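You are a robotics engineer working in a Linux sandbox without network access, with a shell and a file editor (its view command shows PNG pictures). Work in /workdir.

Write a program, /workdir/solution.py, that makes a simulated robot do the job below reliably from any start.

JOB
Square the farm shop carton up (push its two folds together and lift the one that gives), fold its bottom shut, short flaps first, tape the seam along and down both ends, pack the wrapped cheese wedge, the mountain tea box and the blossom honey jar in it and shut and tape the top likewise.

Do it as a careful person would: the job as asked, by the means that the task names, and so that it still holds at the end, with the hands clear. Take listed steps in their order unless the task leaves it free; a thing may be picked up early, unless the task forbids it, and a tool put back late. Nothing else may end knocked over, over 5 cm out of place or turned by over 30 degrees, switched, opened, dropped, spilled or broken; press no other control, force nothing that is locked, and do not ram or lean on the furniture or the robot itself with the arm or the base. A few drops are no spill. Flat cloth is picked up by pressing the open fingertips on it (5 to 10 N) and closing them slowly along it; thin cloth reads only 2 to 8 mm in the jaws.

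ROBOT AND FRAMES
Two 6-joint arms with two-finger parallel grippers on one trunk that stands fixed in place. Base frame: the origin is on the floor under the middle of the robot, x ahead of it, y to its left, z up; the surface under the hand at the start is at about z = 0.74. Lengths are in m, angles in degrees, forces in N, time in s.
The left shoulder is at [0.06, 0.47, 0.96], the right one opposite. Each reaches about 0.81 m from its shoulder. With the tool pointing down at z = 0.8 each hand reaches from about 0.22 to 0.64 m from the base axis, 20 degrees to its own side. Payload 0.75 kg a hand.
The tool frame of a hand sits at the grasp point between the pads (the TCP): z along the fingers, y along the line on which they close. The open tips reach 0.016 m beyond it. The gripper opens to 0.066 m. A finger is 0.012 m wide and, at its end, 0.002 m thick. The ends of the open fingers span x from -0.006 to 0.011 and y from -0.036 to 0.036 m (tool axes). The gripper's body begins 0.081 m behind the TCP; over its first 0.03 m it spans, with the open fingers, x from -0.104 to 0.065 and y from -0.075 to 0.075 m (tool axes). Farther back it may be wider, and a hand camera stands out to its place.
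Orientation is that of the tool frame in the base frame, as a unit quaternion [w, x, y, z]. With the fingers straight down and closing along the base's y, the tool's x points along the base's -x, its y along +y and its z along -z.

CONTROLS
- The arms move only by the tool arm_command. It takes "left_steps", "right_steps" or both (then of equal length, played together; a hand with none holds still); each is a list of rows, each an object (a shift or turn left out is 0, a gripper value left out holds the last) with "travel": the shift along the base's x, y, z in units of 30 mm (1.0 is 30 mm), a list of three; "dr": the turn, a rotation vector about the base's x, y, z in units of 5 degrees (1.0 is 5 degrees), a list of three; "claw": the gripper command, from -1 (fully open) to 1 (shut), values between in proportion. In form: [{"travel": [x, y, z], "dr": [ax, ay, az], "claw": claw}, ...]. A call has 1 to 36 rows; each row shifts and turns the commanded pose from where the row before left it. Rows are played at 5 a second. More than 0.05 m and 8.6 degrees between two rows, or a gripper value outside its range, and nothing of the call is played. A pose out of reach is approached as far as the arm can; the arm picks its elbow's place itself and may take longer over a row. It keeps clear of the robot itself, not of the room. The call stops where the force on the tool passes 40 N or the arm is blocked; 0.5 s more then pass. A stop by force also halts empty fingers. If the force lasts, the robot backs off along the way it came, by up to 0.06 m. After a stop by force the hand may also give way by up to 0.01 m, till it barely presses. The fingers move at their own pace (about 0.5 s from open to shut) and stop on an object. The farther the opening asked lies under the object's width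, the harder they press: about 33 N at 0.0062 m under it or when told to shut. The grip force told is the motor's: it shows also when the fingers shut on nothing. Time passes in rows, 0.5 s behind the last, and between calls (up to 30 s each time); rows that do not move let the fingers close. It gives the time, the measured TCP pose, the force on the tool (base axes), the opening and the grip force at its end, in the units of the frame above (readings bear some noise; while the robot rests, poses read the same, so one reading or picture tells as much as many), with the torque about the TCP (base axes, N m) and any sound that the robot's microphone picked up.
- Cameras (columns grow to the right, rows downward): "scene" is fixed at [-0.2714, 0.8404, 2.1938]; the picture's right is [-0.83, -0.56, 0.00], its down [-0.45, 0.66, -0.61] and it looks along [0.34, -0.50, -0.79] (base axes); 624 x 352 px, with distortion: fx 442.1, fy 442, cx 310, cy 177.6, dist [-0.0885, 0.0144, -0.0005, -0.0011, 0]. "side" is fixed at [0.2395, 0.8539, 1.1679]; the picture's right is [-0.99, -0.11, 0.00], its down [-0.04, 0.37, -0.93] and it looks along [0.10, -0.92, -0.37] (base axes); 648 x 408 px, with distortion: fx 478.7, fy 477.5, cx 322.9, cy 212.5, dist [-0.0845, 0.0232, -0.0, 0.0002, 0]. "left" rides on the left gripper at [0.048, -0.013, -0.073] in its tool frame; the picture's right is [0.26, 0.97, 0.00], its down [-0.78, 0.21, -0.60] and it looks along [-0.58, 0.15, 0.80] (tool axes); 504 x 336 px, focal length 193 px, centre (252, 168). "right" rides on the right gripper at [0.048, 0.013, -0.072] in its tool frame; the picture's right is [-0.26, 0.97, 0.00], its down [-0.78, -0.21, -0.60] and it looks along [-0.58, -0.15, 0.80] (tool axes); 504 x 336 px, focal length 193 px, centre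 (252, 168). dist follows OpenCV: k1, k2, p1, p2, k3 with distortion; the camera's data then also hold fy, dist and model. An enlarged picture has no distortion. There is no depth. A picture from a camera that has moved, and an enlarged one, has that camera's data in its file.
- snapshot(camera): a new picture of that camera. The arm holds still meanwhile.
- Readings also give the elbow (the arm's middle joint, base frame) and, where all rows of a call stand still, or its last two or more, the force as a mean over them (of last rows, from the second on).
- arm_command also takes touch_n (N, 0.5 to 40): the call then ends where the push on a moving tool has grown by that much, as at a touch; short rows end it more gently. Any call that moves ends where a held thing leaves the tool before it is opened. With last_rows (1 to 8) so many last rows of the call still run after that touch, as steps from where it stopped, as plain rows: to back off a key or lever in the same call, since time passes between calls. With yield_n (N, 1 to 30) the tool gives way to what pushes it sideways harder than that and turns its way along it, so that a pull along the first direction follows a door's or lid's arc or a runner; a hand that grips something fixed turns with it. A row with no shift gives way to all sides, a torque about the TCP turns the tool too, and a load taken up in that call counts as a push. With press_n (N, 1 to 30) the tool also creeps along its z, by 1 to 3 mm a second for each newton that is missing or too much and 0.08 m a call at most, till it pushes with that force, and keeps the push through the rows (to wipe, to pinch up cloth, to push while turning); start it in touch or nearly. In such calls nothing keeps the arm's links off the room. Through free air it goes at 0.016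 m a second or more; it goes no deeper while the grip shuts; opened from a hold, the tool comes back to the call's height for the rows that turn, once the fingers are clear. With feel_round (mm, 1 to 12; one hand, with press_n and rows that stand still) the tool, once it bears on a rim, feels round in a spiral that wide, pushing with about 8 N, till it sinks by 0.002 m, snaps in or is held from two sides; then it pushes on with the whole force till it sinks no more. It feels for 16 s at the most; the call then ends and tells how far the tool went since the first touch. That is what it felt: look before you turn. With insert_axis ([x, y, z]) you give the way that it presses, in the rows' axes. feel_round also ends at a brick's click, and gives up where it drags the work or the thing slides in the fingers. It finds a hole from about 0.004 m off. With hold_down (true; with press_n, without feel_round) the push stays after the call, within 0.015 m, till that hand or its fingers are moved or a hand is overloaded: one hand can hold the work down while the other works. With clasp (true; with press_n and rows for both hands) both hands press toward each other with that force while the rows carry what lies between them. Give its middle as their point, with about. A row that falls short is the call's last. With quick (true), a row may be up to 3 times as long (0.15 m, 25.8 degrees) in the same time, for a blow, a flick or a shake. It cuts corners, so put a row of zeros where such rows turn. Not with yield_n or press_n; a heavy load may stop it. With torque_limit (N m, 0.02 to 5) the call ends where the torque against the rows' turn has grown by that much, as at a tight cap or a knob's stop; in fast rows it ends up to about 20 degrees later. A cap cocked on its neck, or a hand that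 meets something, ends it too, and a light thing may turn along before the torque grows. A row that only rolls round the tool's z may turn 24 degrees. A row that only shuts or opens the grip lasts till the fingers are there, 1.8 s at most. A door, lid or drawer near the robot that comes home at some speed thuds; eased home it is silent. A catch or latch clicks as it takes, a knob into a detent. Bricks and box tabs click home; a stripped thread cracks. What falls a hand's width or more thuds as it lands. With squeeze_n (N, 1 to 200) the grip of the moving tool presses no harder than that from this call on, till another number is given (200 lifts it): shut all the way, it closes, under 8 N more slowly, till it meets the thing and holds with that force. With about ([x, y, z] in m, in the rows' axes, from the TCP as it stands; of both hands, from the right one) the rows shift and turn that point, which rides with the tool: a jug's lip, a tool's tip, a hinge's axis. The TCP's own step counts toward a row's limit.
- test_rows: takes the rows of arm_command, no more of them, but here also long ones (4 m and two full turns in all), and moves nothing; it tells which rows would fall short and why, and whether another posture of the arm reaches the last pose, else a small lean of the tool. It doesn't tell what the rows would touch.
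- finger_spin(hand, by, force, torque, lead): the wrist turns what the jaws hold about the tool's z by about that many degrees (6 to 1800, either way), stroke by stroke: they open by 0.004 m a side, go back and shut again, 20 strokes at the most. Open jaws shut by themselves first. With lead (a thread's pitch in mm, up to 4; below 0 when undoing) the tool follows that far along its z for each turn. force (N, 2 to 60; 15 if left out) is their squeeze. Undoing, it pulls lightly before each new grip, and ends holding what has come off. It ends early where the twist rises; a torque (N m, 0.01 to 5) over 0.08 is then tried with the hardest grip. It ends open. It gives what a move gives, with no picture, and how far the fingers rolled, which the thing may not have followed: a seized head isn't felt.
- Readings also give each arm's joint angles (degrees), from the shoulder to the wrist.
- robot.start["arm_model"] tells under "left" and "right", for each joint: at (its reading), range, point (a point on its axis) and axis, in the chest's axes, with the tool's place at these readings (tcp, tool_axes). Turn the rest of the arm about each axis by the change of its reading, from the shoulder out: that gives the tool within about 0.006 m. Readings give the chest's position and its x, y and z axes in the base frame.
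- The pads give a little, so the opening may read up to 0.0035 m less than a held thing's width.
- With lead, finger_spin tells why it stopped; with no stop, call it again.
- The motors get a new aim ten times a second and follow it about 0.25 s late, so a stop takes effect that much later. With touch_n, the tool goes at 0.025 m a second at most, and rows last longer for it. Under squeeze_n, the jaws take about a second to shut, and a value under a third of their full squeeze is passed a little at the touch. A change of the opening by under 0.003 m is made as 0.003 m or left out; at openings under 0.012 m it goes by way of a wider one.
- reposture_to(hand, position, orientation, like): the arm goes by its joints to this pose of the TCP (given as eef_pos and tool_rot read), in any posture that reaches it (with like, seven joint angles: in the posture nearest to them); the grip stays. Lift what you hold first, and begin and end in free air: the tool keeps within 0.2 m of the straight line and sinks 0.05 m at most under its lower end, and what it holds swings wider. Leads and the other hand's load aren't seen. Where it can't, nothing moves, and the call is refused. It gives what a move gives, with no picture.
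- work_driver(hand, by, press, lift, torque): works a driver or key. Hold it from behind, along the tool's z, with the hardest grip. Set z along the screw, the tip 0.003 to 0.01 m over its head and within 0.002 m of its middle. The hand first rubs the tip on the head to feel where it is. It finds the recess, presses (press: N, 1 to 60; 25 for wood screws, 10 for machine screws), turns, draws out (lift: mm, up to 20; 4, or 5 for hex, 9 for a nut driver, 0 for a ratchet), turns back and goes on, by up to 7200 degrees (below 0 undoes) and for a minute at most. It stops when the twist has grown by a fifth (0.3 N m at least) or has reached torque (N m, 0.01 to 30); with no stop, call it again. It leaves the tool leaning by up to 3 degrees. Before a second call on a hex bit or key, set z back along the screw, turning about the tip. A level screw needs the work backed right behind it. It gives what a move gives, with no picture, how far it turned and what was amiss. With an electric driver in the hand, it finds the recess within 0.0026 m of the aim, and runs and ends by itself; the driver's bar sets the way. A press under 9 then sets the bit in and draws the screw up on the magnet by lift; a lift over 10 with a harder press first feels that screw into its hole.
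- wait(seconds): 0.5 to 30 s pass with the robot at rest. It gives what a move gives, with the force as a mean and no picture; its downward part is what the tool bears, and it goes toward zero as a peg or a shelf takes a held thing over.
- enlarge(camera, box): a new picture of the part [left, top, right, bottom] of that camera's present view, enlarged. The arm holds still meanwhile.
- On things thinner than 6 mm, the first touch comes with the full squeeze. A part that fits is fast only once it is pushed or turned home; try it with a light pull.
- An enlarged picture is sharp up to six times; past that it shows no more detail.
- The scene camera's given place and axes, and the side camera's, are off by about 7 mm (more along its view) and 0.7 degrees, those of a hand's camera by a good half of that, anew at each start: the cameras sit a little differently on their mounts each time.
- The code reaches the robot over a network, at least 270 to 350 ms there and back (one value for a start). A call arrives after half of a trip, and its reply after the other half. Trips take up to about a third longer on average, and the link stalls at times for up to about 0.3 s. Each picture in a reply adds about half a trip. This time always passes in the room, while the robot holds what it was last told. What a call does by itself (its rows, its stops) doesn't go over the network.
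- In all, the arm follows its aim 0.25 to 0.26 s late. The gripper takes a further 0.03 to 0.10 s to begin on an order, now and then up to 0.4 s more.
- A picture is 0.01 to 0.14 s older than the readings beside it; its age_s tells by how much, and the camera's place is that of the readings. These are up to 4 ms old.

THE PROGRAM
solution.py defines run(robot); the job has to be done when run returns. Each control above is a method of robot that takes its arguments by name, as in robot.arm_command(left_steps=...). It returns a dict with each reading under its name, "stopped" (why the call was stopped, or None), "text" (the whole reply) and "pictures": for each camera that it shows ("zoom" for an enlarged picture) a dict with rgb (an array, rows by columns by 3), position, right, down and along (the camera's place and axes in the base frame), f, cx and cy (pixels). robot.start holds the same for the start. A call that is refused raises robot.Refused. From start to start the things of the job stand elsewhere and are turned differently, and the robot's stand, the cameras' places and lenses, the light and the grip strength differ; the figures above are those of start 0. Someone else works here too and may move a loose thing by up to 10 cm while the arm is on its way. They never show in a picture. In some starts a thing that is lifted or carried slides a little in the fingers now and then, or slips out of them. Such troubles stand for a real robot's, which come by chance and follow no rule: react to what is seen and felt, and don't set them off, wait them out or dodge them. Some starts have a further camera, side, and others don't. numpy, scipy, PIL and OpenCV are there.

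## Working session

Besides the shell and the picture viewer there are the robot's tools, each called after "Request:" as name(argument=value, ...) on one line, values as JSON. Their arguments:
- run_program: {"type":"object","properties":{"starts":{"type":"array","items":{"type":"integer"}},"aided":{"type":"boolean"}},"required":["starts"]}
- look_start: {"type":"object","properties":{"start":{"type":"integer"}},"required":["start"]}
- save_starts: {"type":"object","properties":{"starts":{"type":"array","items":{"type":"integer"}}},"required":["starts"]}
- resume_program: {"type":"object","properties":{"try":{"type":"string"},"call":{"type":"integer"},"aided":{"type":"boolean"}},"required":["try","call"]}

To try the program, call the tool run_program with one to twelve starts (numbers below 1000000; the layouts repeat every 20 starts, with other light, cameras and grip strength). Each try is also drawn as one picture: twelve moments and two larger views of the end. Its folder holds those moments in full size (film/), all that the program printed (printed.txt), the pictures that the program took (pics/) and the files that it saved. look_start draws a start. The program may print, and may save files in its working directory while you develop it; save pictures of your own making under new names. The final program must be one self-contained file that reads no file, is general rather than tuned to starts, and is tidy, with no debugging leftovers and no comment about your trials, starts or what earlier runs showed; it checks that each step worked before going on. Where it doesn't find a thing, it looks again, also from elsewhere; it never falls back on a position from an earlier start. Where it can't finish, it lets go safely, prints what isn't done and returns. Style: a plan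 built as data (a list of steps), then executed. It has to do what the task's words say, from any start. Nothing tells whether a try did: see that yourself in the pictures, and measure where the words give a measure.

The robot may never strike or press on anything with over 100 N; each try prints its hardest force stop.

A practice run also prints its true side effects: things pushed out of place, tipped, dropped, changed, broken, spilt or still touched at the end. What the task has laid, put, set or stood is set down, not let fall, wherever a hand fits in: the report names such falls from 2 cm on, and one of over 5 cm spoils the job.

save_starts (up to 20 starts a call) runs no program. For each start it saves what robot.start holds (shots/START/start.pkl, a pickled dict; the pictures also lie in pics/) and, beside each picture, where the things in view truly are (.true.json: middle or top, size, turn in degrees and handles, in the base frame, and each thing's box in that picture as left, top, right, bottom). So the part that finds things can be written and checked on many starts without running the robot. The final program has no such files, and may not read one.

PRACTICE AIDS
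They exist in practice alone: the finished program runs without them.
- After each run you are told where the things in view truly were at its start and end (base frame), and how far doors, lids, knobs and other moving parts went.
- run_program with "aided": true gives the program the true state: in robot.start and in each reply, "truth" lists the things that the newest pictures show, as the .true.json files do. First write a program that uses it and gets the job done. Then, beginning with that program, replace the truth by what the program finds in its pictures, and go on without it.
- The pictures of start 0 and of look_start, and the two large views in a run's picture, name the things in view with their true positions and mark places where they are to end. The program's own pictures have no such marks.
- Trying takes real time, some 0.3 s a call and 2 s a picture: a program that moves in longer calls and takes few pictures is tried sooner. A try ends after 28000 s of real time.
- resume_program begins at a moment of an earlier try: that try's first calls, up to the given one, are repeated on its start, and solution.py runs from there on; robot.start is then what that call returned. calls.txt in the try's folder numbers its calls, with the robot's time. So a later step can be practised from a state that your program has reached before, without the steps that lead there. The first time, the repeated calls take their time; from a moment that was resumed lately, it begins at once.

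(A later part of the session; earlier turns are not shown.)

```bash
cd /workdir; cat src/a_geom.py src/b_arms.py
```

```text
"""Squares, tapes, packs and closes the farm shop carton with a two-armed robot.

The robot calibrates its arms on the flat carton, finds every thing by fitting a model's outline
to the pictures of its hand cameras, and works through PLAN, checking each step as it goes.
Lengths are in metres, angles in degrees, forces in newtons.
"""
import itertools
from dataclasses import dataclass, field, replace

import cv2
import numpy as np
from scipy.ndimage import map_coordinates
from scipy.optimize import least_squares
from scipy.spatial.transform import Rotation


class Failed(Exception):
    """A step could not be done, or its check showed that it had not worked."""


# ---------------------------------------------------------------------------------------------
# Geometry
# ---------------------------------------------------------------------------------------------

X, Y, Z = np.eye(3)
DOWN = np.diag([-1.0, 1.0, -1.0])       # fingers straight down, closing along y
TABLE = 0.74
SIDES = {"left": 1, "right": -1}


def vec(*values):
    return np.array(values, float)


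def sin(angle):
    return np.sin(np.radians(angle))


def cos(angle):
    return np.cos(np.radians(angle))


def norm(v):
    return float(np.linalg.norm(v))


def wrap(angle, period=360):
    return (angle + period / 2) % period - period / 2


def heading(v):
    return float(np.degrees(np.arctan2(v[1], v[0])))


def rx(angle):
    c, s = cos(angle), sin(angle)
    return np.array([[1, 0, 0], [0, c, -s], [0, s, c]])


def ry(angle):
    c, s = cos(angle), sin(angle)
    return np.array([[c, 0, s], [0, 1, 0], [-s, 0, c]])


def rz(angle):
    c, s = cos(angle), sin(angle)
    return np.array([[c, -s, 0], [s, c, 0], [0, 0, 1]])


def turn(rotation_vector):
    return cv2.Rodrigues(np.radians(np.asarray(rotation_vector, float)))[0]


def turn_of(matrix):
    return np.degrees(Rotation.from_matrix(matrix).as_rotvec())


def leaning(toward, tilt, yaw):
    """A hand turned by yaw whose fingers lean from the vertical by tilt, toward a heading."""
    return turn(tilt * vec(sin(toward), -cos(toward), 0)) @ rz(yaw) @ DOWN


def block(xs, ys, zs):
    return np.array(list(itertools.product(xs, ys, zs)), float)


def drum(x, y, radius, zs, corners=24):
    angles = np.arange(corners) * 360 / corners
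    return np.array([[x + radius * cos(a), y + radius * sin(a), z] for z in zs for a in angles])


@dataclass(frozen=True)
class Pose:
    """A pose of a tool; as a waypoint it may also set the opening and a force to push with."""
    p: np.ndarray
    R: np.ndarray
    opening: float = None
    push: np.ndarray = field(default_factory=lambda: np.zeros(3))

    def __add__(self, shift):
        return replace(self, p=self.p + shift)

    def __matmul__(self, inner):
        return replace(inner, p=self.place(inner.p), R=self.R @ inner.R)

    def but(self, **changes):
        return replace(self, **changes)

    def place(self, points):
        return np.asarray(points) @ self.R.T + self.p

    def back(self, distance):
        return self + self.R[:, 2] * -distance

    @property
    def inverted(self):
        return Pose(-self.p @ self.R, self.R.T)


# ---------------------------------------------------------------------------------------------
# The arms' kinematics and the shape of a hand
# ---------------------------------------------------------------------------------------------

SHOULDER = {"left": vec(0.06, 0.47, 0.96), "right": vec(0.06, -0.47, 0.96)}
JOINT_SIGN = {"left": vec(-1, 1, 1, -1, 1, -1), "right": np.ones(6)}
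UPPER_ARM, FOREARM, HAND = vec(0.0596, 0, 0.3), 0.3, 0.1997
EASY_RANGE = vec((-120, 120), (-60, 66), (28, 165), (-160, 160), (13, 112), (-168, 168))
STRETCH = 0.6                           # the farthest that a wrist gets from its shoulder
WIDE = 0.066
TIP = vec(0.0025, 0, 0.016)             # midway between the two fingertips
HAND_POINTS = np.concatenate([
    block([-0.003, 0.008], [-0.035, 0.035], [0.016]),                   # fingertips
    block([-0.012, 0.016], [-0.044, 0.044], [-0.006]),
    block([-0.024, 0.024], [-0.059, 0, 0.059], [-0.04]),                # knuckles
    block([-0.03, 0.03], [-0.076, -0.038, 0, 0.038, 0.076], [-0.078]),  # rail
    block([-0.115, -0.07], [-0.022, 0.022], [-0.1, -0.143]),            # camera bracket
    block([-0.035, 0.035], [-0.035, 0.035], [-0.14, -0.2])])            # wrist


def chain(side, q):
    """The tool's pose, and a point on each joint's axis with that axis, for joint angles q."""
    base = rz(q[0])
    upper = base @ ry(q[1])
    fore = upper @ ry(q[2] - 90)
    rolled = fore @ rx(q[3])
    hand = rolled @ ry(q[4])
    shoulder = SHOULDER[side]
    elbow = shoulder + upper @ UPPER_ARM
    wrist = elbow + fore[:, 0] * FOREARM
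    pose = Pose(wrist + hand[:, 0] * HAND, hand @ rx(q[5]) @ ry(90))
    points = np.array([shoulder, shoulder, elbow, wrist, wrist, wrist])
    return pose, points, np.array([Z, base[:, 1], base[:, 1], fore[:, 0], rolled[:, 1], hand[:, 0]])


def forward(side, q):
    return chain(side, q)[0]


def inverse(side, pose):
    """The joint angles for a pose, with the elbow up and the wrist bent down; None if too far."""
    w = pose.p - pose.R[:, 2] * HAND - SHOULDER[side]
    out, upper = np.hypot(w[0], w[1]), norm(UPPER_ARM)
    spread = (upper ** 2 + w @ w - FOREARM ** 2) / (2 * upper * norm(w))
    if spread > 1:
        return None
    slant = np.degrees(np.arctan2(out, w[2]) - np.arccos(spread))
    q1, q2 = heading(w), slant - heading(UPPER_ARM[[2, 0]])
    pitch = heading([out - upper * sin(slant), upper * cos(slant) - w[2]])
    m = (rz(q1) @ ry(pitch)).T @ pose.R @ ry(-90)
    q5 = np.degrees(np.arccos(np.clip(m[0, 0], -1, 1)))
    return vec(q1, q2, pitch + 90 - q2, heading([-m[2, 0], m[1, 0]]), q5, heading([m[0, 2], m[0, 1]]))


def reachable(side, *poses):
    """Whether the arm takes these poses with room to spare in every joint."""
    joints = [inverse(side, pose) for pose in poses]
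    return all(q is not None and (q > EASY_RANGE[:, 0]).all() and (q < EASY_RANGE[:, 1]).all()
               for q in joints)


def tips_at(point, R, spot=TIP, **more):
    """The pose that puts a spot of the hand, by default between the fingertips, on a point."""
    return Pose(np.asarray(point, float) - R @ spot, R, **more)


def lowest(pose):
    return pose.place(HAND_POINTS)[:, 2].min()


def raised(side, pose, height):
    """The pose lifted till no part of the hand is below a height, and drawn in to stay in reach."""
    pose = pose + Z * max(0, height - lowest(pose))
    outward = (pose.back(HAND).p - SHOULDER[side]) * (1, 1, 0)
    rise = pose.back(HAND).p[2] - SHOULDER[side][2]
    return pose + outward * min(0, np.sqrt(max(STRETCH ** 2 - rise ** 2, 0)) / norm(outward) - 1)


# ---------------------------------------------------------------------------------------------
# Moving the arms
# ---------------------------------------------------------------------------------------------

JOINT_PLAY = vec(0.16, 0.56, 0.48, 0.19, 0.24, 0.18)    # degrees by which a joint trails its order
JOINT_SAG = vec(0, 0.09, 0.07, 0.5, 0.4, 1.0)           # degrees per N m of the arm's own weight
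JOINT_GIVE = vec(0.45, 0.2, 0.2, 0.6, 0.55, 0.8)        # degrees per N m of a load or a push
ROWS_PER_CALL = 36

# An arm's errors: its joints' offsets, its base's tilt and shift, its camera's turn and shift.
OFFSETS, BASE_TILT, BASE_SHIFT = slice(0, 6), slice(6, 8), slice(8, 11)
CAMERA_TURN, CAMERA_SHIFT = slice(11, 14), slice(14, 17)
ERROR_SPREAD = np.r_[2, 0.5, 0.5, 3, 3, 3, [0.25] * 2, [0.003] * 3, [0.35] * 3, [0.003] * 3]


def true_pose(side, joints, errors):
    tool, tilt = forward(side, joints + errors[OFFSETS]), turn([*errors[BASE_TILT], 0])
    return Pose(SHOULDER[side] + errors[BASE_SHIFT] + tilt @ (tool.p - SHOULDER[side]), tilt @ tool.R)


def true_joints(side, pose, errors):
    back = turn([*errors[BASE_TILT], 0]).T
    return inverse(side, Pose(SHOULDER[side] + back @ (pose.p - SHOULDER[side] - errors[BASE_SHIFT]),
                              back @ pose.R))


def joint_torques(side, q, forces):
    """The torque on each joint from (point, force, number of joints that carry it) entries."""
    _, points, axes = chain(side, q)
    torques = np.zeros(6)
    for point, force, carried_by in forces:
        torques[:carried_by] += (axes * np.cross(point - points, force)).sum(1)[:carried_by]
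    return torques


def own_weight(side, q):
    pose, (shoulder, _, elbow, wrist, _, _), _ = chain(side, q)
    masses = [(0.3 * shoulder + 0.7 * elbow, 0.8, 2), (0.65 * elbow + 0.35 * wrist, 0.32, 3),
              (0.2 * elbow + 0.8 * wrist, 0.41, 4), (pose.place([0, 0, -0.16]), 0.12, 5),
              (pose.place([-0.02, 0, -0.09]), 0.6, 6)]
    return joint_torques(side, q, [(at, -9.81 * mass * Z, n) for at, mass, n in masses])


class Arm:
    """One arm: turns true poses into orders, allowing for its joints' offsets, play and give."""

    def __init__(self, side, start):
        self.side = side
        self.errors = np.zeros_like(ERROR_SPREAD)
        self.load = (0.0, TIP)          # mass in the hand, and where it acts
        self.contact = TIP              # where pushes act
        self.take_reading(start)
        self.restart()
        self.order = forward(side, self.joints - JOINT_SAG * own_weight(side, self.joints))
        self.camera = mounting(self, start["pictures"][side])

    def take_reading(self, reply):
        side = self.side
        w, x, y, z = reply[side + "_tool_rot"]
        self.read = Pose(vec(*reply[side + "_eef_pos"]), Rotation.from_quat([x, y, z, w]).as_matrix())
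        self.joints = np.delete(vec(*reply[side + "_joint angles"]), 2) * JOINT_SIGN[side]
        self.opening = reply[side + "_grip_width"]

    def restart(self):
        """After a stop the robot takes the pose that it has reached as its order."""
        self.order, self.aim = self.read, self.pose
        self.drag, self.trim = np.zeros(6), np.zeros(6)

    @property
    def pose(self):
        return true_pose(self.side, self.joints, self.errors)

    @property
    def lag(self):
        """How far the tool is from where it was sent."""
        return self.pose.p - self.aim.p

    def correct(self, share):
        error = np.r_[self.lag, turn_of(self.pose.R @ self.aim.R.T)]
        if norm(error[:3]) < 0.04:
            self.trim -= share * error

    def row_to(self, target):
        """The row that takes the tool to a nearby true pose."""
        side = self.side
        before, q = true_joints(side, self.aim, self.errors), true_joints(side, target, self.errors)
        if q is None:
            raise Failed(f"a pose is out of the {side} arm's reach")
        if before is not None:
            self.drag = np.clip(self.drag + wrap(q - before) / 0.3, -1, 1)
        mass, middle = self.load
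        effort = joint_torques(side, q, [(target.place(self.contact), target.push, 6),
                                         (target.place(middle), 9.81 * mass * Z, 6)])
        wanted = forward(side, q - self.errors[OFFSETS] + JOINT_PLAY * self.drag
                         - JOINT_SAG * own_weight(side, q) + JOINT_GIVE * effort)
        shift = wanted.p + self.trim[:3] - self.order.p
        spin = turn_of(turn(self.trim[3:]) @ wanted.R @ self.order.R.T)
        shift *= min(1, 0.049 / (norm(shift) + 1e-9))
        spin *= min(1, 8.5 / (norm(spin) + 1e-9))
        self.order, self.aim = Pose(self.order.p + shift, turn(spin) @ self.order.R), target
        row = {"travel": (shift / 0.03).tolist(), "dr": (spin / 5).tolist()}
        if target.opening is not None:
            row["claw"] = claw(target.opening)
        return row


def mounting(arm, picture):
    """The pose of a hand's camera in its tool frame."""
    tool = forward(arm.side, arm.joints)
    axes = Rotation.from_matrix(np.array([picture[key] for key in ("right", "down", "along")]).T)
    return Pose(tool.R.T @ (picture["position"] - tool.p), tool.R.T @ axes.as_matrix())


def claw(opening):
    return float(np.clip(1 - 2 * opening / WIDE, -1, 1))


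def between(a, b, share):
    return Pose(a.p + (b.p - a.p) * share, turn(turn_of(b.R @ a.R.T) * share) @ a.R, b.opening,
                a.push + (b.push - a.push) * share)


class Rig:
    """Both arms and the robot's controls."""

    def __init__(self, robot):
        self.robot = robot
        self.arms = {side: Arm(side, robot.start) for side in SIDES}
        self.heard = ""

    def __getitem__(self, side):
        return self.arms[side]

    def send(self, control, **arguments):
        """Calls a control; returns whether it ran to its end."""
        try:
            reply = getattr(self.robot, control)(**arguments)
        except self.robot.Refused as refusal:
            raise Failed(f"the robot refused a call: {refusal}")
        for arm in self.arms.values():
            arm.take_reading(reply)
        remarks = reply["text"].rpartition("chest axes")[2]
        self.heard += remarks.partition("heard")[2]
        return not reply["stopped"] and "short" not in remarks

    def move(self, *ways, step=0.03, swing=7, rest=0, free=0.5, must=True):
        """Moves in straight lines through waypoints, each a dict of poses by side.

        step and swing limit each row, and rest adds rows that stand still. free is the share of
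        the remaining error that later moves make up for: 0 where a hand touches something.
        Returns whether the move ran to its end; with must, a stop is a failure.
        """
        last = {side: self[side].aim for way in ways for side in way}
        rows = []
        for way in ways:
            count = max(1, *(int(np.ceil(max(norm(pose.p - last[side].p) / step,
                                             norm(turn_of(pose.R @ last[side].R.T)) / swing) - 1e-6))
                             for side, pose in way.items()))
            rows += [{side: between(last[side], way.get(side, last[side]), k / count) for side in last}
                     for k in range(1, count + 1)]
            last.update(way)
        if any(true_joints(side, pose, self[side].errors) is None for row in rows for side, pose in row.items()):
            raise Failed("a move leads out of the arms' reach")
        rows += [last] * rest
        for first in range(0, len(rows), ROWS_PER_CALL):
            steps = {side + "_steps": [self[side].row_to(row[side])
                                       for row in rows[first:first + ROWS_PER_CALL]] for side in last}
            if not self.send("arm_command", **steps):
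                for side in last:
                    self[side].restart()
                if must:
                    raise Failed("an arm was stopped on its way")
                return False
        for side in last:
            self[side].correct(free)
        return True

    def travel(self, targets, above=0.0, free=0.5):
        """Swings by the joints to far poses, with the hands no lower than at either end of the way.

        Each hand first rises to the height `above`, and comes down from there at the end.
        """
        starts = {side: self[side].aim for side in targets}
        high = [{side: raised(side, pose, above) for side, pose in end.items()} for end in (starts, targets)]
        ends = {side: [inverse(side, end[side]) for end in high] for side in targets}
        if any(q is None for pair in ends.values() for q in pair):
            raise Failed("a pose is out of the arms' reach")
        count = int(max(np.abs(b - a).max() for a, b in ends.values()) / 5) + 1
        ways = [{side: pose.but(opening=None, push=np.zeros(3)) for side, pose in high[0].items()}]
        for k in range(1, count + 1):
            ways.append({})
            for side, (a, b) in ends.items():
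                pose = forward(side, a + (b - a) * k / count)
                floor = min(lowest(end[side]) for end in high)
                ways[-1][side] = raised(side, pose.but(opening=targets[side].opening), floor)
        self.move(*ways, targets, step=0.04, swing=8, rest=2, free=free)

    def grip(self, side, opening, squeeze=200):
        """Sets the opening, waits for the fingers and returns the opening that they reached."""
        rows = [{"claw": claw(opening)}] + [{}] * (2 if opening else 6)
        self.send("arm_command", **{side + "_steps": rows}, squeeze_n=squeeze)
        return self[side].opening

    def wait(self, seconds):
        self.send("wait", seconds=seconds)

    def look(self, side):
        return View(self[side], self.robot.snapshot(camera=side)["pictures"][side])
```

```bash
cd /workdir; cat src/c_vision.py src/d1_find.py
```

```text
# ---------------------------------------------------------------------------------------------
# Seeing: pictures, and fitting a thing's outline to them
# ---------------------------------------------------------------------------------------------

COLOURS = {     # ranges of hue (degrees) and saturation
    "card": ((24, 39), (0.23, 0.58)),
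    "yellow": ((38.5, 70), (0.2, 0.64)),
    "gold": ((33.5, 58), (0.55, 1)),
    "green": ((85, 175), (0.13, 1)),
    "red": ((-15, 14), (0.42, 1)),
    "tape": ((17, 37), (0.57, 1))}
PLATFORM = block([-0.2, 0.19], [-0.66, 0.66], [0.79, 0.835])


class View:
    """A picture from a hand camera, with its colours made neutral and the robot masked out."""

    def __init__(self, arm, picture):
        self.arm, self.joints, self.tool = arm, arm.joints, arm.pose
        self.on_hand = mounting(arm, picture)
        self.focal, self.centre = picture["f"], vec(picture["cx"], picture["cy"]) - 0.5
        rgb = cv2.GaussianBlur(picture["rgb"].astype(np.float32), (0, 0), 0.6) + 1
        tints = (rgb / rgb.mean(2, keepdims=True))[(rgb.min(2) > 50) & (rgb.max(2) < 235)][::7]
        cast = np.ones(3)
        for within in (0.2, 0.1, 0.05):
            cast = np.median(np.r_[[cast], tints[np.abs(tints - cast).max(1) < within]], axis=0)
        rgb = (rgb / cast).astype(np.float32)
        hue, self.saturation, self.value = cv2.split(cv2.cvtColor(rgb, cv2.COLOR_RGB2HSV))
        self.hue, self.chroma = wrap(hue), rgb - rgb.mean(2, keepdims=True)
        finger = np.r_[block([-0.006, 0.011], [-0.003, 0.005], [0.018]),
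                       block([-0.028, 0.028], [0.003, 0.029], [-0.045])] + Y * arm.opening / 2
        self.known = self.value > 35
        for solid in (self.tool.place(finger), self.tool.place(finger * (1, -1, 1)), PLATFORM):
            self.known &= ~self.cover([solid])
        self.maps = {}

    def camera(self, errors=None):
        """The camera's true pose, by the arm's known errors or by trial ones."""
        errors = self.arm.errors if errors is None else errors
        tool = true_pose(self.arm.side, self.joints, errors)
        return Pose(tool.place(self.on_hand.p + errors[CAMERA_SHIFT]),
                    tool.R @ turn(errors[CAMERA_TURN]) @ self.on_hand.R)

    def project(self, points, camera=None):
        camera = camera or self.camera()
        local = (points - camera.p) @ camera.R
        return self.centre + self.focal * local[..., :2] / np.maximum(local[..., 2:], 0.005)

    def on_level(self, pixel, height):
        """The point at a given height that a pixel shows."""
        camera = self.camera()
        ray = camera.R @ np.r_[(pixel - self.centre) / self.focal, 1]
        return camera.p + ray * (height - camera.p[2]) / min(ray[2], -0.01)

    def cover(self, solids, camera=None):
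        """The pixels that convex solids cover."""
        camera = camera or self.camera()
        mask = np.zeros(self.value.shape, np.uint8)
        for corners in solids:
            depth = (corners - camera.p) @ camera.R[:, 2] - 0.005
            cuts = [a + (b - a) * da / (da - db) for a, da in zip(corners[depth > 0], depth[depth > 0])
                    for b, db in zip(corners[depth <= 0], depth[depth <= 0])]
            if depth.max() > 0:
                pixels = self.project(np.array([*corners[depth > 0], *cuts]), camera)
                cv2.fillConvexPoly(mask, cv2.convexHull(np.int32(pixels * 4)), 1, shift=2)
        return mask > 0

    def evidence(self, colour):
        """For each pixel 1 where it has the colour, -1 where it has not and 0 where it is hidden."""
        if colour not in self.maps:
            hues, saturations = COLOURS[colour]
            mask = ((hues[0] < self.hue) & (self.hue < hues[1])
                    & (saturations[0] < self.saturation) & (self.saturation <= saturations[1]))
            mask = cv2.medianBlur(mask.astype(np.uint8), 3) > 0
            self.maps[colour] = np.where(mask, 1, -1 * (self.value > 65)).astype(np.float32) * self.known
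        return self.maps[colour]


def sample(image, pixels):
    return map_coordinates(image, [pixels[..., 1], pixels[..., 0]], order=1)


def outline(view, parts, camera):
    """Points on the outline of convex parts: the two corners that each lies between, its share of
    the way from one to the other, its outward normal in the picture and its part's colour."""
    rows, first = [], 0
    covers = {colour: view.cover([c for other, c in parts if other == colour], camera).astype(np.float32)
              for colour in {colour for colour, _ in parts}}
    for colour, corners in parts:
        pixels = view.project(corners, camera)
        hull = cv2.convexHull(pixels.astype(np.float32), returnPoints=False)[:, 0]
        ahead = (corners - camera.p) @ camera.R[:, 2] > 0.01
        for a, b in zip(hull, np.roll(hull, -1)):
            side = pixels[b] - pixels[a]
            count = min(int(norm(side) / 6 + 0.7), 60) * (ahead[a] and ahead[b])
            rows += [(first + a, first + b, (k + 0.5) / count, side[1] / norm(side), -side[0] / norm(side),
                      list(COLOURS).index(colour)) for k in range(count)]
        first += len(corners)
    rows = np.array(rows).reshape(-1, 6)
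    beyond = view.project(points_of(rows, parts), camera) + 3 * rows[:, 3:5]
    for colour, cover in covers.items():
        rows[(rows[:, 5] == list(COLOURS).index(colour)) & (sample(cover, beyond) > 0.5), 5] = -1
    return rows[rows[:, 5] >= 0]


def points_of(rows, parts):
    corners = np.concatenate([corners for _, corners in parts])
    a, b, share = corners[rows[:, 0].astype(int)], corners[rows[:, 1].astype(int)], rows[:, 2:3]
    return a + (b - a) * share


def match_edges(view, parts, camera, reach):
    """The outline's points that have an edge of their colour within reach (pixels), where those
    edges lie, and how many points are in plain sight."""
    rows = outline(view, parts, camera)
    pixels, normals = view.project(points_of(rows, parts), camera), rows[:, 3:5]
    steps = np.arange(-reach - 3, reach + 4)
    lines = pixels[:, None] + steps[:, None] * normals[:, None]
    profile = np.zeros(lines.shape[:2])
    for k in np.unique(rows[:, 5]):
        profile[rows[:, 5] == k] = sample(view.evidence(list(COLOURS)[int(k)]), lines[rows[:, 5] == k])
    pairs = (profile[:, 1:] + profile[:, :-1]) / 2
    strength = np.minimum(pairs[:, :-5], -pairs[:, 5:])
    best = (np.minimum(strength, 0.7) - 0.2 * np.abs(steps[3:-3]) / reach).argmax(1)
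    found = strength[np.arange(len(rows)), best] > 0.5
    near = steps[3:-3][best, None] + np.arange(-3.5, 3.6, 0.5)
    lines = pixels[:, None] + near[..., None] * normals[:, None]
    tones = np.stack([sample(view.chroma[..., k], lines) for k in range(3)], axis=2)
    change = np.linalg.norm(tones[:, 2:] - tones[:, :-2], axis=2)
    weight = np.maximum(change - 0.5 * change.max(1, keepdims=True, initial=0), 0) + 1e-9
    edges = pixels + normals * ((weight * near[:, 1:-1]).sum(1) / weight.sum(1))[:, None]
    in_sight = np.abs(profile[:, [reach, -reach - 1]]).min(1) > 0.9
    return rows[found], edges[found], int((in_sight | found).sum())


@dataclass
class Fit:
    values: np.ndarray
    matched: np.ndarray     # by view: points of the outline that lie on an edge
    in_sight: np.ndarray    # by view: points of the outline that are not hidden

    @property
    def support(self):
        return self.matched.sum() / (self.in_sight.sum() + 10)


def fit_outline(views, shape, guess, spread, reaches=(14, 7, 3), cameras=None):
    """Adjusts the values of shape(values), a list of (colour, corners), till its outline lies on
    the views' edges. spread says how far each value is likely to be from its guess."""
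    fixed = [view.camera() for view in views]
    cameras = cameras or (lambda _: fixed)
    guess, spread = np.asarray(guess, float), np.asarray(spread, float)

    def misses(scaled):
        values = guess + scaled * spread
        parts = shape(values)
        return [((view.project(points_of(rows, parts), camera) - edges) * rows[:, 3:5]).sum(1)
                for view, camera, (rows, edges, _) in zip(views, cameras(values), matches)]

    def costs(scaled):
        pixels = np.concatenate(misses(scaled))
        return np.r_[pixels / (1 + (pixels / slack) ** 2) ** 0.35, 2 * scaled]

    scaled = np.zeros(len(guess))
    for reach in reaches:
        values, slack = guess + scaled * spread, reach / 3
        parts = shape(values)
        matches = [match_edges(view, parts, camera, reach) for view, camera in zip(views, cameras(values))]
        scaled = least_squares(costs, scaled, max_nfev=5).x
    return Fit(guess + scaled * spread, np.array([(np.abs(m) < 1.5).sum() for m in misses(scaled)]),
               np.array([count for _, _, count in matches]))


def covered(views, parts):
    """The evidence for the parts' colours in all the pixels that they cover."""
    return np.concatenate([view.evidence(colour)[view.cover([c for other, c in parts if other == colour])]
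                           for view in views for colour in {colour for colour, _ in parts}])


def overlap(views, parts):
    evidence = covered(views, parts)
    return evidence.sum() / (evidence.size + 100)


def blobs(view, colour, height):
    """Where over the table the larger patches of a colour lie, if they are at a given height."""
    _, _, stats, middles = cv2.connectedComponentsWithStats((view.evidence(colour) > 0).astype(np.uint8))
    order = [k for k in np.argsort(-stats[:, 4]) if k and stats[k, 4] > 60]
    spots = [view.on_level(middles[k], height) for k in order]
    return [spot[:2] for spot in spots if 0.15 < spot[0] < 0.8 and -0.9 < spot[1] < 0.55][:5]


# ---------------------------------------------------------------------------------------------
# The things of the job
# ---------------------------------------------------------------------------------------------

LENGTH, WIDTH, FLAP, BOARD = 0.22, 0.15, 0.075, 0.003       # the carton's inner measures
LONG_HINGE, SHORT_HINGE = 0.051, 0.047                      # from its middle along its height
FLAT = 2.3                                                  # its corner's angle while it lies flat
UPRIGHT, BOTTOM_UP = 0.7925, 0.8665                         # its middle's height, on its bottom or on flaps
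LYING = np.array([Y, Z, X]).T


def carton_parts(frame, corner, upper=(0, 0, 0, 0), lower=0):
    """The carton's walls and flaps. The frame's x is along its length and z toward the upper flaps,
    whose angles are given in the order -y, +x, +y, -x; corner is the angle between its walls."""
    across = vec(-cos(corner), sin(corner), 0) * WIDTH / 2
    posts = [s * X * LENGTH / 2 + t * across for s, t in ((-1, -1), (1, -1), (1, 1), (-1, 1))]
    solids = []
    for k, angle in enumerate(upper):
        start, end = posts[k], posts[(k + 1) % 4]
        length, hinge = norm(end - start), (LONG_HINGE, SHORT_HINGE)[k % 2]
        wall = Pose(start, rz(heading(end - start)))
        solids.append(wall.place(block([0, length], [-BOARD, 0], [-hinge, hinge])))
        flap = block([BOARD, length - BOARD], [-BOARD / 2, BOARD / 2], [0, FLAP])
        for end, fold in ((1, angle), (-1, lower)):
            solids.append(wall.place((flap @ rx(fold) + vec(0, -BOARD / 2, hinge)) * (1, 1, end)))
    return [("card", frame.place(solid)) for solid in solids]


def lying_frame(x, y, yaw, corner):
    return Pose(vec(x, y, TABLE + BOARD + sin(corner) * WIDTH / 2), rz(yaw) @ LYING)


def lying_carton(values):
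    return carton_parts(lying_frame(*values), values[3])


def table_frame(place):
    return Pose(vec(place[0], place[1], TABLE), rz(place[2]))


@dataclass(eq=False)
class Thing:
    """A rigid thing on the table; its place is its x, y and yaw."""
    name: str
    parts: list                 # (colour, corners) in its own frame; it is spotted by the first
    turns: range                # the yaws from which it is fitted
    room: np.ndarray            # half its length, half its width, and its height
    grip: np.ndarray = None     # where the TCP holds it, in its own frame
    grip_turns: tuple = None    # the hand's yaws about it
    grip_width: float = None

    def shape(self, place):
        return self.posed(table_frame(place))

    def posed(self, frame):
        return [(colour, frame.place(corners)) for colour, corners in self.parts]

    def footprint(self, place):
        return table_frame(place).place(block(np.linspace(-1, 1, 7), (-1, 0, 1), [0]) * self.room)

    def touches(self, place, points, margin):
        frame = table_frame(place)
        return bool((np.abs((points - frame.p) @ frame.R) < self.room + margin).all(1).any())


CHEESE = Thing("cheese wedge", [("yellow", np.r_[block([-0.0595], [-0.0265, 0.0265], [0, 0.038]),
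                                                 block([0.0595], [-0.012, 0.012], [0, 0.038])])],
               range(0, 360, 20), vec(0.06, 0.026, 0.04), vec(-0.008, 0, 0.03), (0, 180), 0.04)
TEA = Thing("tea box", [("green", block([-0.0545, 0.0545], [-0.0255, 0.0255], [0, 0.039]))],
            range(0, 180, 20), vec(0.055, 0.026, 0.04), vec(0, 0, 0.03), (0, 180), 0.051)
JAR = Thing("honey jar", [("gold", drum(0, 0, 0.021, [0.043, 0.062]))],
            range(1), vec(0.026, 0.026, 0.062), vec(0, 0, 0.05), tuple(range(0, 360, 30)), 0.043)
GUN = Thing("tape gun", [("tape", drum(0, 0, 0.0538, [0.004, 0.054])), ("red", drum(0, 0, 0.0364, [0.053, 0.054])),
                         ("red", block([-0.19, -0.064], [-0.038, -0.0158], [0.012, 0.046]))],
            range(0, 360, 15), vec(0.19, 0.075, 0.06), vec(-0.0817, -0.027, 0.019), (180, 187, 173, 194), 0.023)
FLAT_CARTON = Thing("flat carton", [(colour, corners - Z * TABLE) for colour, corners in lying_carton((0, 0, 0, FLAT))],
                    range(-90, 90, 15), vec(0.127, 0.187, 0.012))
GOODS = (CHEESE, TEA, JAR)
ROLLER = vec(0.1053, -0.0618, 0.029)    # the middle of the gun's roller, in the gun's frame
ROLLER_RADIUS = 0.012


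def likely_places(views, thing):
    """Rough places of a thing, by how well it would cover patches of its colour, the best first."""
    colour, corners = thing.parts[0]
    shifts = block(*[(-0.05, 0, 0.05) if thing is FLAT_CARTON else [0]] * 2, [0])
    places = [np.r_[spot, yaw] + shift for spot in blobs(views[0], colour, TABLE + corners[:, 2].mean())
              for shift in shifts for yaw in thing.turns]
    scores = np.array([covered(views, thing.shape(place)).sum() for place in places])
    return [places[k] for k in np.argsort(-scores)[:5] if scores[k] > 0]


def search(views, thing, known=None):
    """The place of a thing as the views show it, or None if its outline has too little support.
    Of yaws that look alike, it gives the one nearest to that of a known place."""
    fits = [fit_outline(views, thing.shape, place, (0.05, 0.05, 30), (20, 10, 5, 3))
            for place in likely_places(views, thing)]
    fits = [fit for fit in fits if fit.support > 0.55
            and min(overlap(views, [part]) for part in thing.shape(fit.values)[::2][:2]) > 0.2]
    if not fits:
        return None
    x, y, yaw = max(fits, key=lambda fit: (3 * fit.matched - fit.in_sight).sum()).values
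    near = 0 if known is None else known[2]
    return vec(x, y, near + wrap(yaw - near, thing.turns.stop - thing.turns.start))


def calibrate(rig, views, guess):
    """Finds both arms' errors, and the flat carton's place, from views of that carton."""
    def errors(values, side):
        return values[3:].reshape(2, -1)[list(SIDES).index(side)]

    fit = fit_outline(views, FLAT_CARTON.shape,
                      np.r_[guess, 0 * ERROR_SPREAD, 0 * ERROR_SPREAD],
                      np.r_[0.05, 0.05, 10, ERROR_SPREAD, ERROR_SPREAD], (40, 25, 15, 8, 4, 3, 3),
                      lambda values: [view.camera(errors(values, view.arm.side)) for view in views])
    for side in SIDES:
        rig[side].errors = errors(fit.values, side)
        rig[side].aim = rig[side].pose
    return fit


# ---------------------------------------------------------------------------------------------
# Choosing where to look from
# ---------------------------------------------------------------------------------------------

GAZE = ry(-16)                          # its z is the middle of what a hand camera sees past the fingers
PARK = {side: Pose(vec(0.3, 0.42 * s, 1.06), rz(-10 * s) @ DOWN, WIDE) for side, s in SIDES.items()}


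def looking_at(arm, target, distance, toward, tilt, yaw):
    """The pose in which a hand's camera sees a target along a line that leans toward a heading."""
    sight = leaning(toward, tilt, yaw)
    return tips_at(target - sight[:, 2] * distance, sight @ GAZE.T, arm.camera.p, opening=WIDE)


def viewpoints(arm, target, distances, floor):
    """All poses on a coarse grid from which a hand's camera has a clear view of a target."""
    poses = []
    for way in itertools.product(distances, range(0, 360, 30), (8, 25, 42), range(0, 360, 30)):
        pose = looking_at(arm, target, *way)
        points = pose.place(HAND_POINTS)
        if (points[:, 2].min() > floor and points[:, 0].max() < 0.56 and pose.place(arm.camera.p)[0] > 0.2
                and reachable(arm.side, pose)):
            poses.append(pose)
    return poses


def most_varied(arm, poses, count):
    """So many of the poses, starting with the nearest, that their joint angles differ most."""
    joints = np.array([inverse(arm.side, pose) for pose in poses])
    gaps = np.linalg.norm((joints[:, None] - joints) * (1.5, 1.5, 1.5, 1, 1, 0.5), axis=2)
    chosen = [int(np.abs(joints - arm.joints).max(1).argmin())]
    while len(chosen) < count:
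        chosen.append(int(gaps[chosen].min(0).argmax()))
    tour = [chosen.pop(0)]
    while chosen:
        tour.append(chosen.pop(gaps[tour[-1], chosen].argmin()))
    return [poses[k] for k in tour]


# ---------------------------------------------------------------------------------------------
# Steps: finding the things
# ---------------------------------------------------------------------------------------------

class Job:
    """What the steps share: the arms, and what has been seen of the things."""

    def __init__(self, robot):
        self.rig = Rig(robot)
        self.places = {}        # of the things that lie on the table
        self.carton = None      # the squared carton's middle, with x along its seam and z up
        self.flaps = None       # the angles of its upper flaps
        self.held = None        # the side that holds a thing, that thing, and its pose in the hand


LOOKOUTS = {
    FLAT_CARTON: [(0.36, -0.22), (0.42, -0.1), (0.38, -0.4)],
    GUN: [(0.38, -0.52), (0.33, -0.68), (0.52, -0.55), (0.35, -0.35)],
    **dict.fromkeys(GOODS, [(0.4, 0.17), (0.42, 0), (0.33, 0.3), (0.54, 0.2), (0.3, 0.06), (0.55, 0)])}
ALOFT = 1.01                    # a hand above this height is clear of all that is on the table


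def look_at(rig, side, spot, distance=0.44, floor=ALOFT):
    """A view of a spot on the table, from the posture that is nearest to the parked one."""
    poses = viewpoints(rig[side], vec(spot[0], spot[1], TABLE), (distance, distance + 0.06), floor)
    if not poses:
        raise Failed(f"the {side} hand has no view of the table there")
    parked = inverse(side, PARK[side])
    rig.travel({side: min(poses, key=lambda pose: norm(inverse(side, pose) - parked))}, above=floor)
    return rig.look(side)


def find(job, *things):
    """Looks from one lookout after another till it has seen where the things are."""
    missing = list(things)
    side = "left" if things[0] in GOODS else "right"
    for spot in LOOKOUTS[things[0]]:
        view = look_at(job.rig, side, spot)
        for thing in list(missing):
            place = search([view], thing)
            if place is not None and side == "right":
                place = search([look_at(job.rig, side, place, 0.34, 0.93), view], thing)
            if place is not None:
                job.places[thing] = place
                missing.remove(thing)
        if not missing:
            return
    raise Failed("not found: the " + " and the ".join(thing.name for thing in missing))


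def calibrate_arms(job):
    """Views the flat carton in many postures; how it seems to shift tells each arm's errors."""
    rig = job.rig
    rig.travel(PARK, above=ALOFT)
    for spot in LOOKOUTS[FLAT_CARTON]:
        guesses = likely_places([look_at(rig, "right", spot)], FLAT_CARTON)
        if not guesses:
            continue
        views, target = [], vec(max(guesses[0][0], 0.35), guesses[0][1], TABLE)
        for side in ("right", "left"):
            for pose in most_varied(rig[side], viewpoints(rig[side], target, (0.3, 0.38, 0.46, 0.54), 0.9), 9):
                rig.travel({side: pose})
                views.append(rig.look(side))
            rig.travel({side: PARK[side]})
        fit = calibrate(rig, views, max(guesses, key=lambda g: covered(views, FLAT_CARTON.shape(g)).sum()))
        if fit.support > 0.7:
            job.places[FLAT_CARTON] = fit.values[:3]
            return
    raise Failed("the flat carton was not seen well enough")


def watch(rig, sides=SIDES):
    """Lifts the hands to where their cameras overlook the carton, and returns their views."""
    rig.travel({side: looking_at(rig[side], vec(0.37, -0.03, 0.86), 0.42, -70 * SIDES[side], 33, -60 * SIDES[side])
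                for side in sides}, above=ALOFT)
    return [rig.look(side) for side in sides]


def fit_carton(views, shape, guesses, spread):
    """The carton's values from the best of some guesses, or from near them if it has been moved."""
    def best_fit(starts):
        return max((fit_outline(views, shape, start, spread, (20, 10, 5, 3)) for start in starts),
                   key=lambda fit: fit.support)

    fit = best_fit(guesses)
    if fit.support < 0.7:
        shifts = block(np.arange(-3, 4) * 0.035, np.arange(-3, 4) * 0.035, (-20, 0, 20))
        fit = best_fit([fit.values] + [max((np.r_[guess[:3] + shift, guess[3:]] for shift in shifts),
                                           key=lambda start: covered(views, shape(start)).sum())
                                       for guess in guesses])
    if fit.support < 0.5:
        raise Failed("the carton does not look as it should")
    return fit.values


def measure_carton(job, flaps=None, sides=SIDES):
    """Renews the standing carton's pose and its upper flaps' angles; returns its corner's angle."""
    height = job.carton.p[2]

    def shape(values):
        frame = Pose(vec(values[0], values[1], height), rz(values[2]))
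        return carton_parts(frame, values[3], values[4:], 90 * (height < BOTTOM_UP))

    guess = np.r_[job.carton.p[:2], heading(job.carton.R[:, 0]), 90, job.flaps if flaps is None else flaps]
    values = fit_carton(watch(job.rig, sides), shape, [guess], (0.03, 0.03, 10, 3, 10, 10, 10, 10))
    job.carton, job.flaps = Pose(vec(values[0], values[1], height), rz(values[2])), values[4:]
    return values[3]
```

```bash
cd /workdir; cat src/d2_goods.py src/d3_carton.py
```

```text
# ---------------------------------------------------------------------------------------------
# Steps: picking things up and making room
# ---------------------------------------------------------------------------------------------

SHELF = [(0.575, 0.255), (0.255, 0.2), (0.575, 0.16), (0.565, 0.08)]    # where the goods wait
RELAYS = block((0.4, 0.47, 0.33), (0.05, -0.03, 0.12), [0])[:, :2]      # both hands reach these
ROOM_NEEDED = [(0.22, 0.505, -0.5, 0.135), (0.3, 0.505, 0.135, 0.5)]    # x and y ranges, for the hands
PACKING_LEAN = 15
LEANS = (PACKING_LEAN, 0, 25, -15, 35, 45)
CARRYING = 0.85                                                         # goods pass over each other


def grips(thing, leans):
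    """The poses in which a hand can hold a thing, in the thing's frame."""
    return [Pose(thing.grip, leaning(yaw, lean, yaw), WIDE) for lean in leans for yaw in thing.grip_turns]


def hover(pose):
    return pose.back(0.1) + Z * 0.025


def is_clear(job, thing, points, margin):
    """Whether points keep off the robot's platform and off all things but one."""
    low, high = PLATFORM.min(0), PLATFORM.max(0)
    return not (((low < points) & (points < high)).all(1).any()
                or any(other.touches(place, points, margin)
                       for other, place in job.places.items() if other is not thing))


def can_hold(job, side, thing, place, grip):
    pose = table_frame(place) @ grip
    points = np.r_[pose.place(HAND_POINTS), pose.back(0.025).place(HAND_POINTS)]
    return (reachable(side, pose, hover(pose)) and lowest(pose) > TABLE + 0.002
            and is_clear(job, thing, points, 0.006))


def packing_grip(job, thing, place):
    options = [grip for grip in grips(thing, [PACKING_LEAN]) if can_hold(job, "left", thing, place, grip)]
    return min(options, key=lambda grip: abs(inverse("left", table_frame(place) @ grip)[5]), default=None)


def out_of_the_way(thing, place):
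    x, y, _ = thing.footprint(place).T
    return not any(((x0 < x) & (x < x1) & (y0 < y) & (y < y1)).any() for x0, x1, y0, y1 in ROOM_NEEDED)


def way_to_move(job, side, thing, place):
    """A grip on a thing, and a free place to take it to: on the shelf with the left hand, or to
    where the left hand reaches with the right one. None if there is none."""
    held = [grip for grip in grips(thing, LEANS) if can_hold(job, side, thing, place, grip)]
    for spot, grip, yaw in itertools.product(SHELF if side == "left" else RELAYS, held, range(0, 360, 30)):
        goal = np.r_[spot, yaw]
        if ((side == "right" or out_of_the_way(thing, goal)) and is_clear(job, thing, thing.footprint(goal), 0.028)
                and can_hold(job, side, thing, goal, grip) and packing_grip(job, thing, goal)):
            return grip, goal
    return None


def pick_up(job, side, thing, grip, squeeze, above):
    """Closes a hand on a thing, looking twice on the way. Returns False, with the thing's place
    renewed, if it was not where it was thought to be or is not between the fingers."""
    rig, arm = job.rig, job.rig[side]
    views = []
    rig.travel({side: hover(table_frame(job.places[thing]) @ grip)}, above=above)
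    for distance in (0.06, 0.03):
        views.insert(0, rig.look(side))
        known, seen = table_frame(job.places[thing]), search(views, thing, job.places[thing])
        if seen is None:
            find(job, thing)
            return False
        job.places[thing] = seen
        pose = table_frame(seen) @ grip
        if norm(pose.p - (known @ grip).p) > 0.025 or abs(turn_of(pose.R @ (known @ grip).R.T)[2]) > 15:
            return False
        rig.move({side: pose.back(distance)}, rest=2)
    if rig.move({side: pose}, step=0.01, rest=2, free=0, must=False) and norm(arm.lag) < 0.009:
        if abs(rig.grip(side, 0, squeeze) - thing.grip_width) < 0.009:
            job.held = (side, thing, grip.inverted)
            del job.places[thing]
            return True
        rig.grip(side, WIDE)
    rig.move({side: hover(pose)})
    find(job, thing)
    return False


def let_go(job):
    side, _, _ = job.held
    job.rig.grip(side, WIDE)
    job.rig[side].load, job.held = (0.0, TIP), None


def lift_good(job, side, thing, grip, above):
    if not pick_up(job, side, thing, grip, 15, above):
        return False
    arm = job.rig[side]
    pose, arm.load = arm.aim.but(opening=None), (0.15, np.zeros(3))
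    job.rig.move({side: pose + Z * 0.025}, {side: hover(pose)}, step=0.02, free=0)
    return True


def move_good(job, side, thing, grip, goal):
    """Takes one of the goods to another place on the table; returns whether it got there."""
    rig, pose = job.rig, (table_frame(goal) @ grip).but(opening=None)
    if not lift_good(job, side, thing, grip, CARRYING):
        return False
    rig.travel({side: hover(pose)}, above=CARRYING)
    rig.move({side: pose + Z * 0.025}, rest=1)
    rig.move({side: pose}, step=0.007, rest=2, free=0)
    let_go(job)
    rig.move({side: pose.back(0.04)}, {side: hover(pose)}, rest=1)
    seen = search([rig.look(side)], thing, goal)
    if seen is None:
        find(job, thing)
    else:
        job.places[thing] = seen
    return norm(job.places[thing][:2] - goal[:2]) < 0.015


def slide_box(job, thing):
    """Draws a box that no hand can grip to where one can, with the fingertips on its top."""
    rig, place = job.rig, job.places[thing]
    top = vec(place[0], place[1], TABLE + thing.room[2])
    for tilt, side in itertools.product((25, 35, 45, 55), SIDES):
        toward = heading(top - SHOULDER[side])
        touch = tips_at(top, leaning(toward, tilt, toward), vec(0.008, 0, 0.016), opening=0.015)
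        if not reachable(side, touch, touch + Z * 0.04):
            continue
        for length, way in itertools.product((0.05, 0.08, 0.11), range(90, 271, 30)):
            shift = length * vec(cos(way), sin(way), 0)
            if (all(is_clear(job, thing, thing.footprint(place + shift * k / 4), 0.005) for k in range(1, 5))
                    and reachable(side, touch + shift)
                    and all(any(way_to_move(job, hand, thing, place + shift * k) for hand in SIDES) for k in (0.8, 1))):
                rig.travel({side: touch + Z * 0.04}, above=CARRYING)
                pressed = (touch + Z * -0.003).but(push=Z * -5)
                rig.move({side: touch + Z * 0.008}, {side: pressed}, {side: pressed + shift},
                         {side: touch + shift + Z * 0.05}, step=0.008, free=0)
                rig.travel({side: PARK[side]}, above=CARRYING)
                find(job, thing)
                return True
    return False


def make_room(job):
    """Sets the goods aside, where they are out of the way and the left hand can fetch them."""
    find(job, *GOODS)
    waiting = list(GOODS)
    for _ in range(12):
        ways = ((side, thing, way_to_move(job, side, thing, job.places[thing]))
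                for side in SIDES for thing in waiting)
        side, thing, way = next((entry for entry in ways if entry[2]), (None, None, None))
        if not way:
            job.rig.travel(PARK, above=CARRYING)
            if not any(slide_box(job, thing) for thing in waiting if thing is not JAR):
                raise Failed("no hand can get at the " + waiting[0].name)
        elif side == "right":
            job.rig.travel({"left": PARK["left"]}, above=CARRYING)
            move_good(job, side, thing, *way)
            job.rig.travel({side: PARK[side]}, above=CARRYING)
        elif move_good(job, side, thing, *way):
            waiting.remove(thing)
        if not waiting:
            return
    raise Failed("the goods could not be set aside")


# ---------------------------------------------------------------------------------------------
# Steps: squaring the carton and turning it
# ---------------------------------------------------------------------------------------------

SQUARING_PLACE = vec(0.378, -0.08, 0)
FOLD = (LENGTH + WIDTH) / 2             # from the flat carton's middle to its folds
END, FLANK = 0.113, 0.078               # from the squared carton's middle to its walls' outer faces
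WORK_PLACE, WORK_YAW = vec(0.36, -0.015, 0), -18


def measure_lying(job, *guesses):
    return fit_carton(watch(job.rig), lying_carton, guesses, (0.03, 0.03, 10, 15))


def centre_carton(job):
    """Slides the flat carton between the arms with the fingertips on its top."""
    rig = job.rig

    def pins(place, lift, press=0):
        return {side: table_frame(place) @ tips_at((0.02, along, 0.011 + lift),
                                                   rz(-place[2]) @ leaning(-55 * SIDES[side], 18, -20 * SIDES[side]),
                                                   opening=0) for side, along in holds.items()}

    for _ in range(5):
        place = job.places[FLAT_CARTON]
        if norm((place - SQUARING_PLACE)[:2]) < 0.012 and abs(place[2]) < 4:
            return
        holds = {"left": 0.12, "right": -0.1}
        if not reachable("left", pins(place, 0)["left"], pins(place, 0.05)["left"]):
            holds = {"right": 0.12}
        rig.travel({**PARK, **pins(place, 0.05)}, above=CARRYING)
        rig.move(pins(place, 0.012), rest=2)
        path = [place + (SQUARING_PLACE - place) * (min(2 * share, 1), share, share) for share in np.linspace(0, 1, 7)]
        rig.move(*({side: pose.but(push=Z * -5) for side, pose in pins(stop, -0.004).items()} for stop in path),
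                 step=0.008, rest=2, free=0)
        rig.move(pins(SQUARING_PLACE, 0.05), step=0.015, free=0)
        job.places[FLAT_CARTON] = measure_lying(job, np.r_[SQUARING_PLACE, FLAT])[:3]
    raise Failed("the flat carton could not be brought between the arms")


def square_carton(job):
    """Pushes the folds together and lifts the right one, which gives. The walls are bent well past
    square, since they spring back."""
    rig = job.rig
    x, y, yaw, corner = *job.places[FLAT_CARTON], FLAT

    def stop(out, height):
        return frame @ tips_at((0, LENGTH + out, height), leaning(-90, 24, 90), vec(0.008, 0, 0.016), opening=WIDE)

    def lifter(y, height):
        return frame @ tips_at((0, y, height), leaning(90, 12, 0), vec(0.0025, -WIDE / 2, 0.016), opening=WIDE)

    def arc(angle, out=0.0):
        lead = np.interp(angle, (10, 30, 60, 90, 130), (0.028, 0.008, 0.004, -0.003, -0.012))
        drop = np.interp(angle, (10, 45), (0, 0.012))
        return lifter(lead - (WIDTH + out) * cos(angle), 0.003 - drop + (WIDTH + out) * sin(angle))

    for attempt in range(4):
        frame = table_frame((x, y, yaw)) @ Pose(Y * (WIDTH * cos(corner) - LENGTH) / 2, np.eye(3))
        if corner < 15:
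            rig.travel({"left": stop(0.006, 0.06), "right": lifter(-WIDTH - 0.015, 0.06)}, above=CARRYING)
            rig.move({"left": stop(0.006, 0.02), "right": lifter(-WIDTH - 0.01, 0.02)}, rest=2)
            rig.move({"left": stop(0.006, 0.01), "right": lifter(-WIDTH - 0.01, 0.008)}, step=0.005, rest=2)
            rig.move({"left": stop(0.006, 0.0005)}, step=0.005, free=0)
            push = 0.04 + 0.005 * attempt
            rig.move({"right": lifter(push - WIDTH, 0.008)}, step=0.006, rest=1, free=0)
            rig.move({"right": lifter(push - WIDTH, 0.03)}, step=0.005, rest=1, free=0)
            corner = 10
        else:
            rig.travel({"left": stop(0.05, 0.1), "right": arc(corner, 0.04) + frame.R @ Y * -0.02}, above=0.95)
            rig.move({"left": stop(0.006, 0.005), "right": arc(corner) + frame.R @ Y * -0.02}, step=0.015, rest=2)
        rig.move(*({"right": arc(angle)} for angle in np.arange(min(corner + 10, 80), 81, 10)), step=0.01, free=0)
        rig.move({"left": stop(0.012, 0.015)}, {"left": stop(0.14, 0.08)}, free=0)
        bent = arc(130) + frame.R @ vec(0, 0.008, -0.011)
        rig.move(*({"right": arc(angle)} for angle in range(90, 131, 10)), {"right": bent}, step=0.008, rest=8, free=0)
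        rig.move(*({"right": bent + frame.R @ way} for way in vec((0, -0.04, 0.03), (0, -0.08, 0.06), (0, -0.1, 0.1))),
                 step=0.008, free=0)
        x, y, yaw, corner = measure_lying(job, *(
            np.r_[frame.place(Y * (LENGTH - WIDTH * cos(angle)) / 2)[:2], yaw, angle] for angle in (FLAT, 60, 90)))
        if corner > 80:
            del job.places[FLAT_CARTON]
            job.carton = Pose(lying_frame(x, y, yaw, corner).p, rz(yaw + 90))
            return
    raise Failed("the carton would not open out")


def clasp(middle, yaw, half, roll, tilt=0, offset=(0, 0, 0), twist=0):
    """Both hands' poses with their open fingertips on two opposite walls, half apart from the
    middle and rolled about the line between them. twist rolls the right hand further."""
    frame = Pose(middle, rz(yaw) @ ry(-roll))
    spot = TIP - X * 0.0055 * np.clip(tilt / 6, -1, 1)
    return {side: frame @ tips_at(offset + s * half * Y, ry(twist * (s < 0)) @ np.array([Z, -s * X, -s * Y]).T @ ry(tilt),
                                  spot, opening=WIDE) for side, s in SIDES.items()}


def stand_bottom_up(job):
    """Clasps the lying carton by its short walls and stands it on its top flaps."""
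    rig, middle, yaw = job.rig, job.carton.p, heading(job.carton.R[:, 0]) - 90
    goal, tight = vec(0.39, -0.05, BOTTOM_UP), END - 0.009

    def hands(middle, yaw, half, roll):
        return clasp(middle, yaw, half, roll, offset=(0.016, 0, 0.02))

    rig.travel(hands(middle + Z * 0.07, yaw, END + 0.06, 90), above=0.88)
    rig.move(hands(middle, yaw, END + 0.05, 90), hands(middle, yaw, END + 0.012, 90), rest=2)
    rig.move(hands(middle, yaw, END + 0.005, 90), step=0.005, rest=1)
    rig.move(hands(middle, yaw, tight, 90), step=0.004, rest=2, free=0)
    rig.move(hands(middle + Z * 0.03, yaw, tight, 90),
             *(hands(goal + Z * 0.0435, 0, tight, roll) for roll in range(90, -1, -10)), step=0.015, swing=6, free=0)
    rig.move(hands(goal, 0, tight, 0), hands(goal, 0, END + 0.01, 0), step=0.005, rest=1, free=0)
    rig.move(hands(goal + Z * 0.03, 0, END + 0.07, 0), step=0.015)
    job.carton = Pose(goal, rz(90))
    if abs(measure_carton(job, (0, 0, 0, 0)) - 90) > 12:
        raise Failed("the carton does not stand square")


def turn_to_work_place(job):
    """Pinches the near long flap and turns the carton till its seam points away from the robot."""
    rig = job.rig
    pinch = Pose(vec(0, FLANK - BOARD / 2, LONG_HINGE + 0.02), rz(180) @ DOWN, 0.04)
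    start, goal = np.r_[job.carton.p[:2], heading(job.carton.R[:, 0])], WORK_PLACE + Z * (WORK_YAW + 180)
    path = [table_frame(start + (goal - start) * share) @ (pinch + Z * (BOTTOM_UP - TABLE))
            for share in np.linspace(0, 1, 9)]
    rig.travel({"right": path[0] + Z * 0.09}, above=ALOFT)
    rig.move({"right": path[0]}, step=0.02, rest=2)
    if rig.grip("right", 0, 15) > 0.008:
        raise Failed("the carton's flap is not between the fingers")
    rig.move(*({"right": pose.but(opening=None)} for pose in path[1:]), swing=5, rest=2, free=0)
    rig.grip("right", 0.03)
    rig.move({"right": raised("right", path[-1].but(opening=None), ALOFT)}, step=0.02)
    job.carton = Pose(WORK_PLACE + Z * BOTTOM_UP, rz(WORK_YAW))
    measure_carton(job, (0, 95, 0, 95))


def turn_upright(job):
    """Clasps the carton by its long walls and turns it over onto its taped bottom."""
    rig, middle, yaw = job.rig, job.carton.p, heading(job.carton.R[:, 0])
    air, goal, tight = vec(0.37, -0.05, 0.93), WORK_PLACE + Z * (UPRIGHT + 0.002), FLANK - 0.009

    def hands(*how):
        return clasp(*how, twist=15)

    rig.travel(hands(middle + Z * 0.06, yaw, FLANK + 0.05, 0, -20), above=0.9)
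    rig.move(hands(middle, yaw, FLANK + 0.03, 0, -15), hands(middle, yaw, FLANK + 0.01, 0, -15), rest=2)
    rig.move(hands(middle, yaw, FLANK + 0.004, 0, -15), step=0.005, rest=1)
    rig.move(hands(middle, yaw, tight, 0, -15), step=0.004, rest=2, free=0)
    rig.move(hands(middle + Z * 0.03, yaw, tight, 0, -10), *(hands(air, 0, tight, roll, 0) for roll in range(0, 181, 10)),
             hands(goal + Z * 0.06, WORK_YAW, tight, 180, 15), hands(goal + Z * 0.02, WORK_YAW, tight, 180, 15),
             step=0.015, swing=5, free=0)
    rig.move(hands(goal, WORK_YAW, tight, 180, 15), hands(goal, WORK_YAW, FLANK + 0.012, 180, 15), step=0.005, free=0)
    rig.move(hands(goal + Z * 0.03, WORK_YAW, 0.12, 180, 20), hands(goal + Z * 0.16, WORK_YAW, 0.13, 160, 10), step=0.02)
    job.carton = Pose(WORK_PLACE + Z * UPRIGHT, rz(WORK_YAW))
    measure_carton(job, (0, 0, 0, 0))
```

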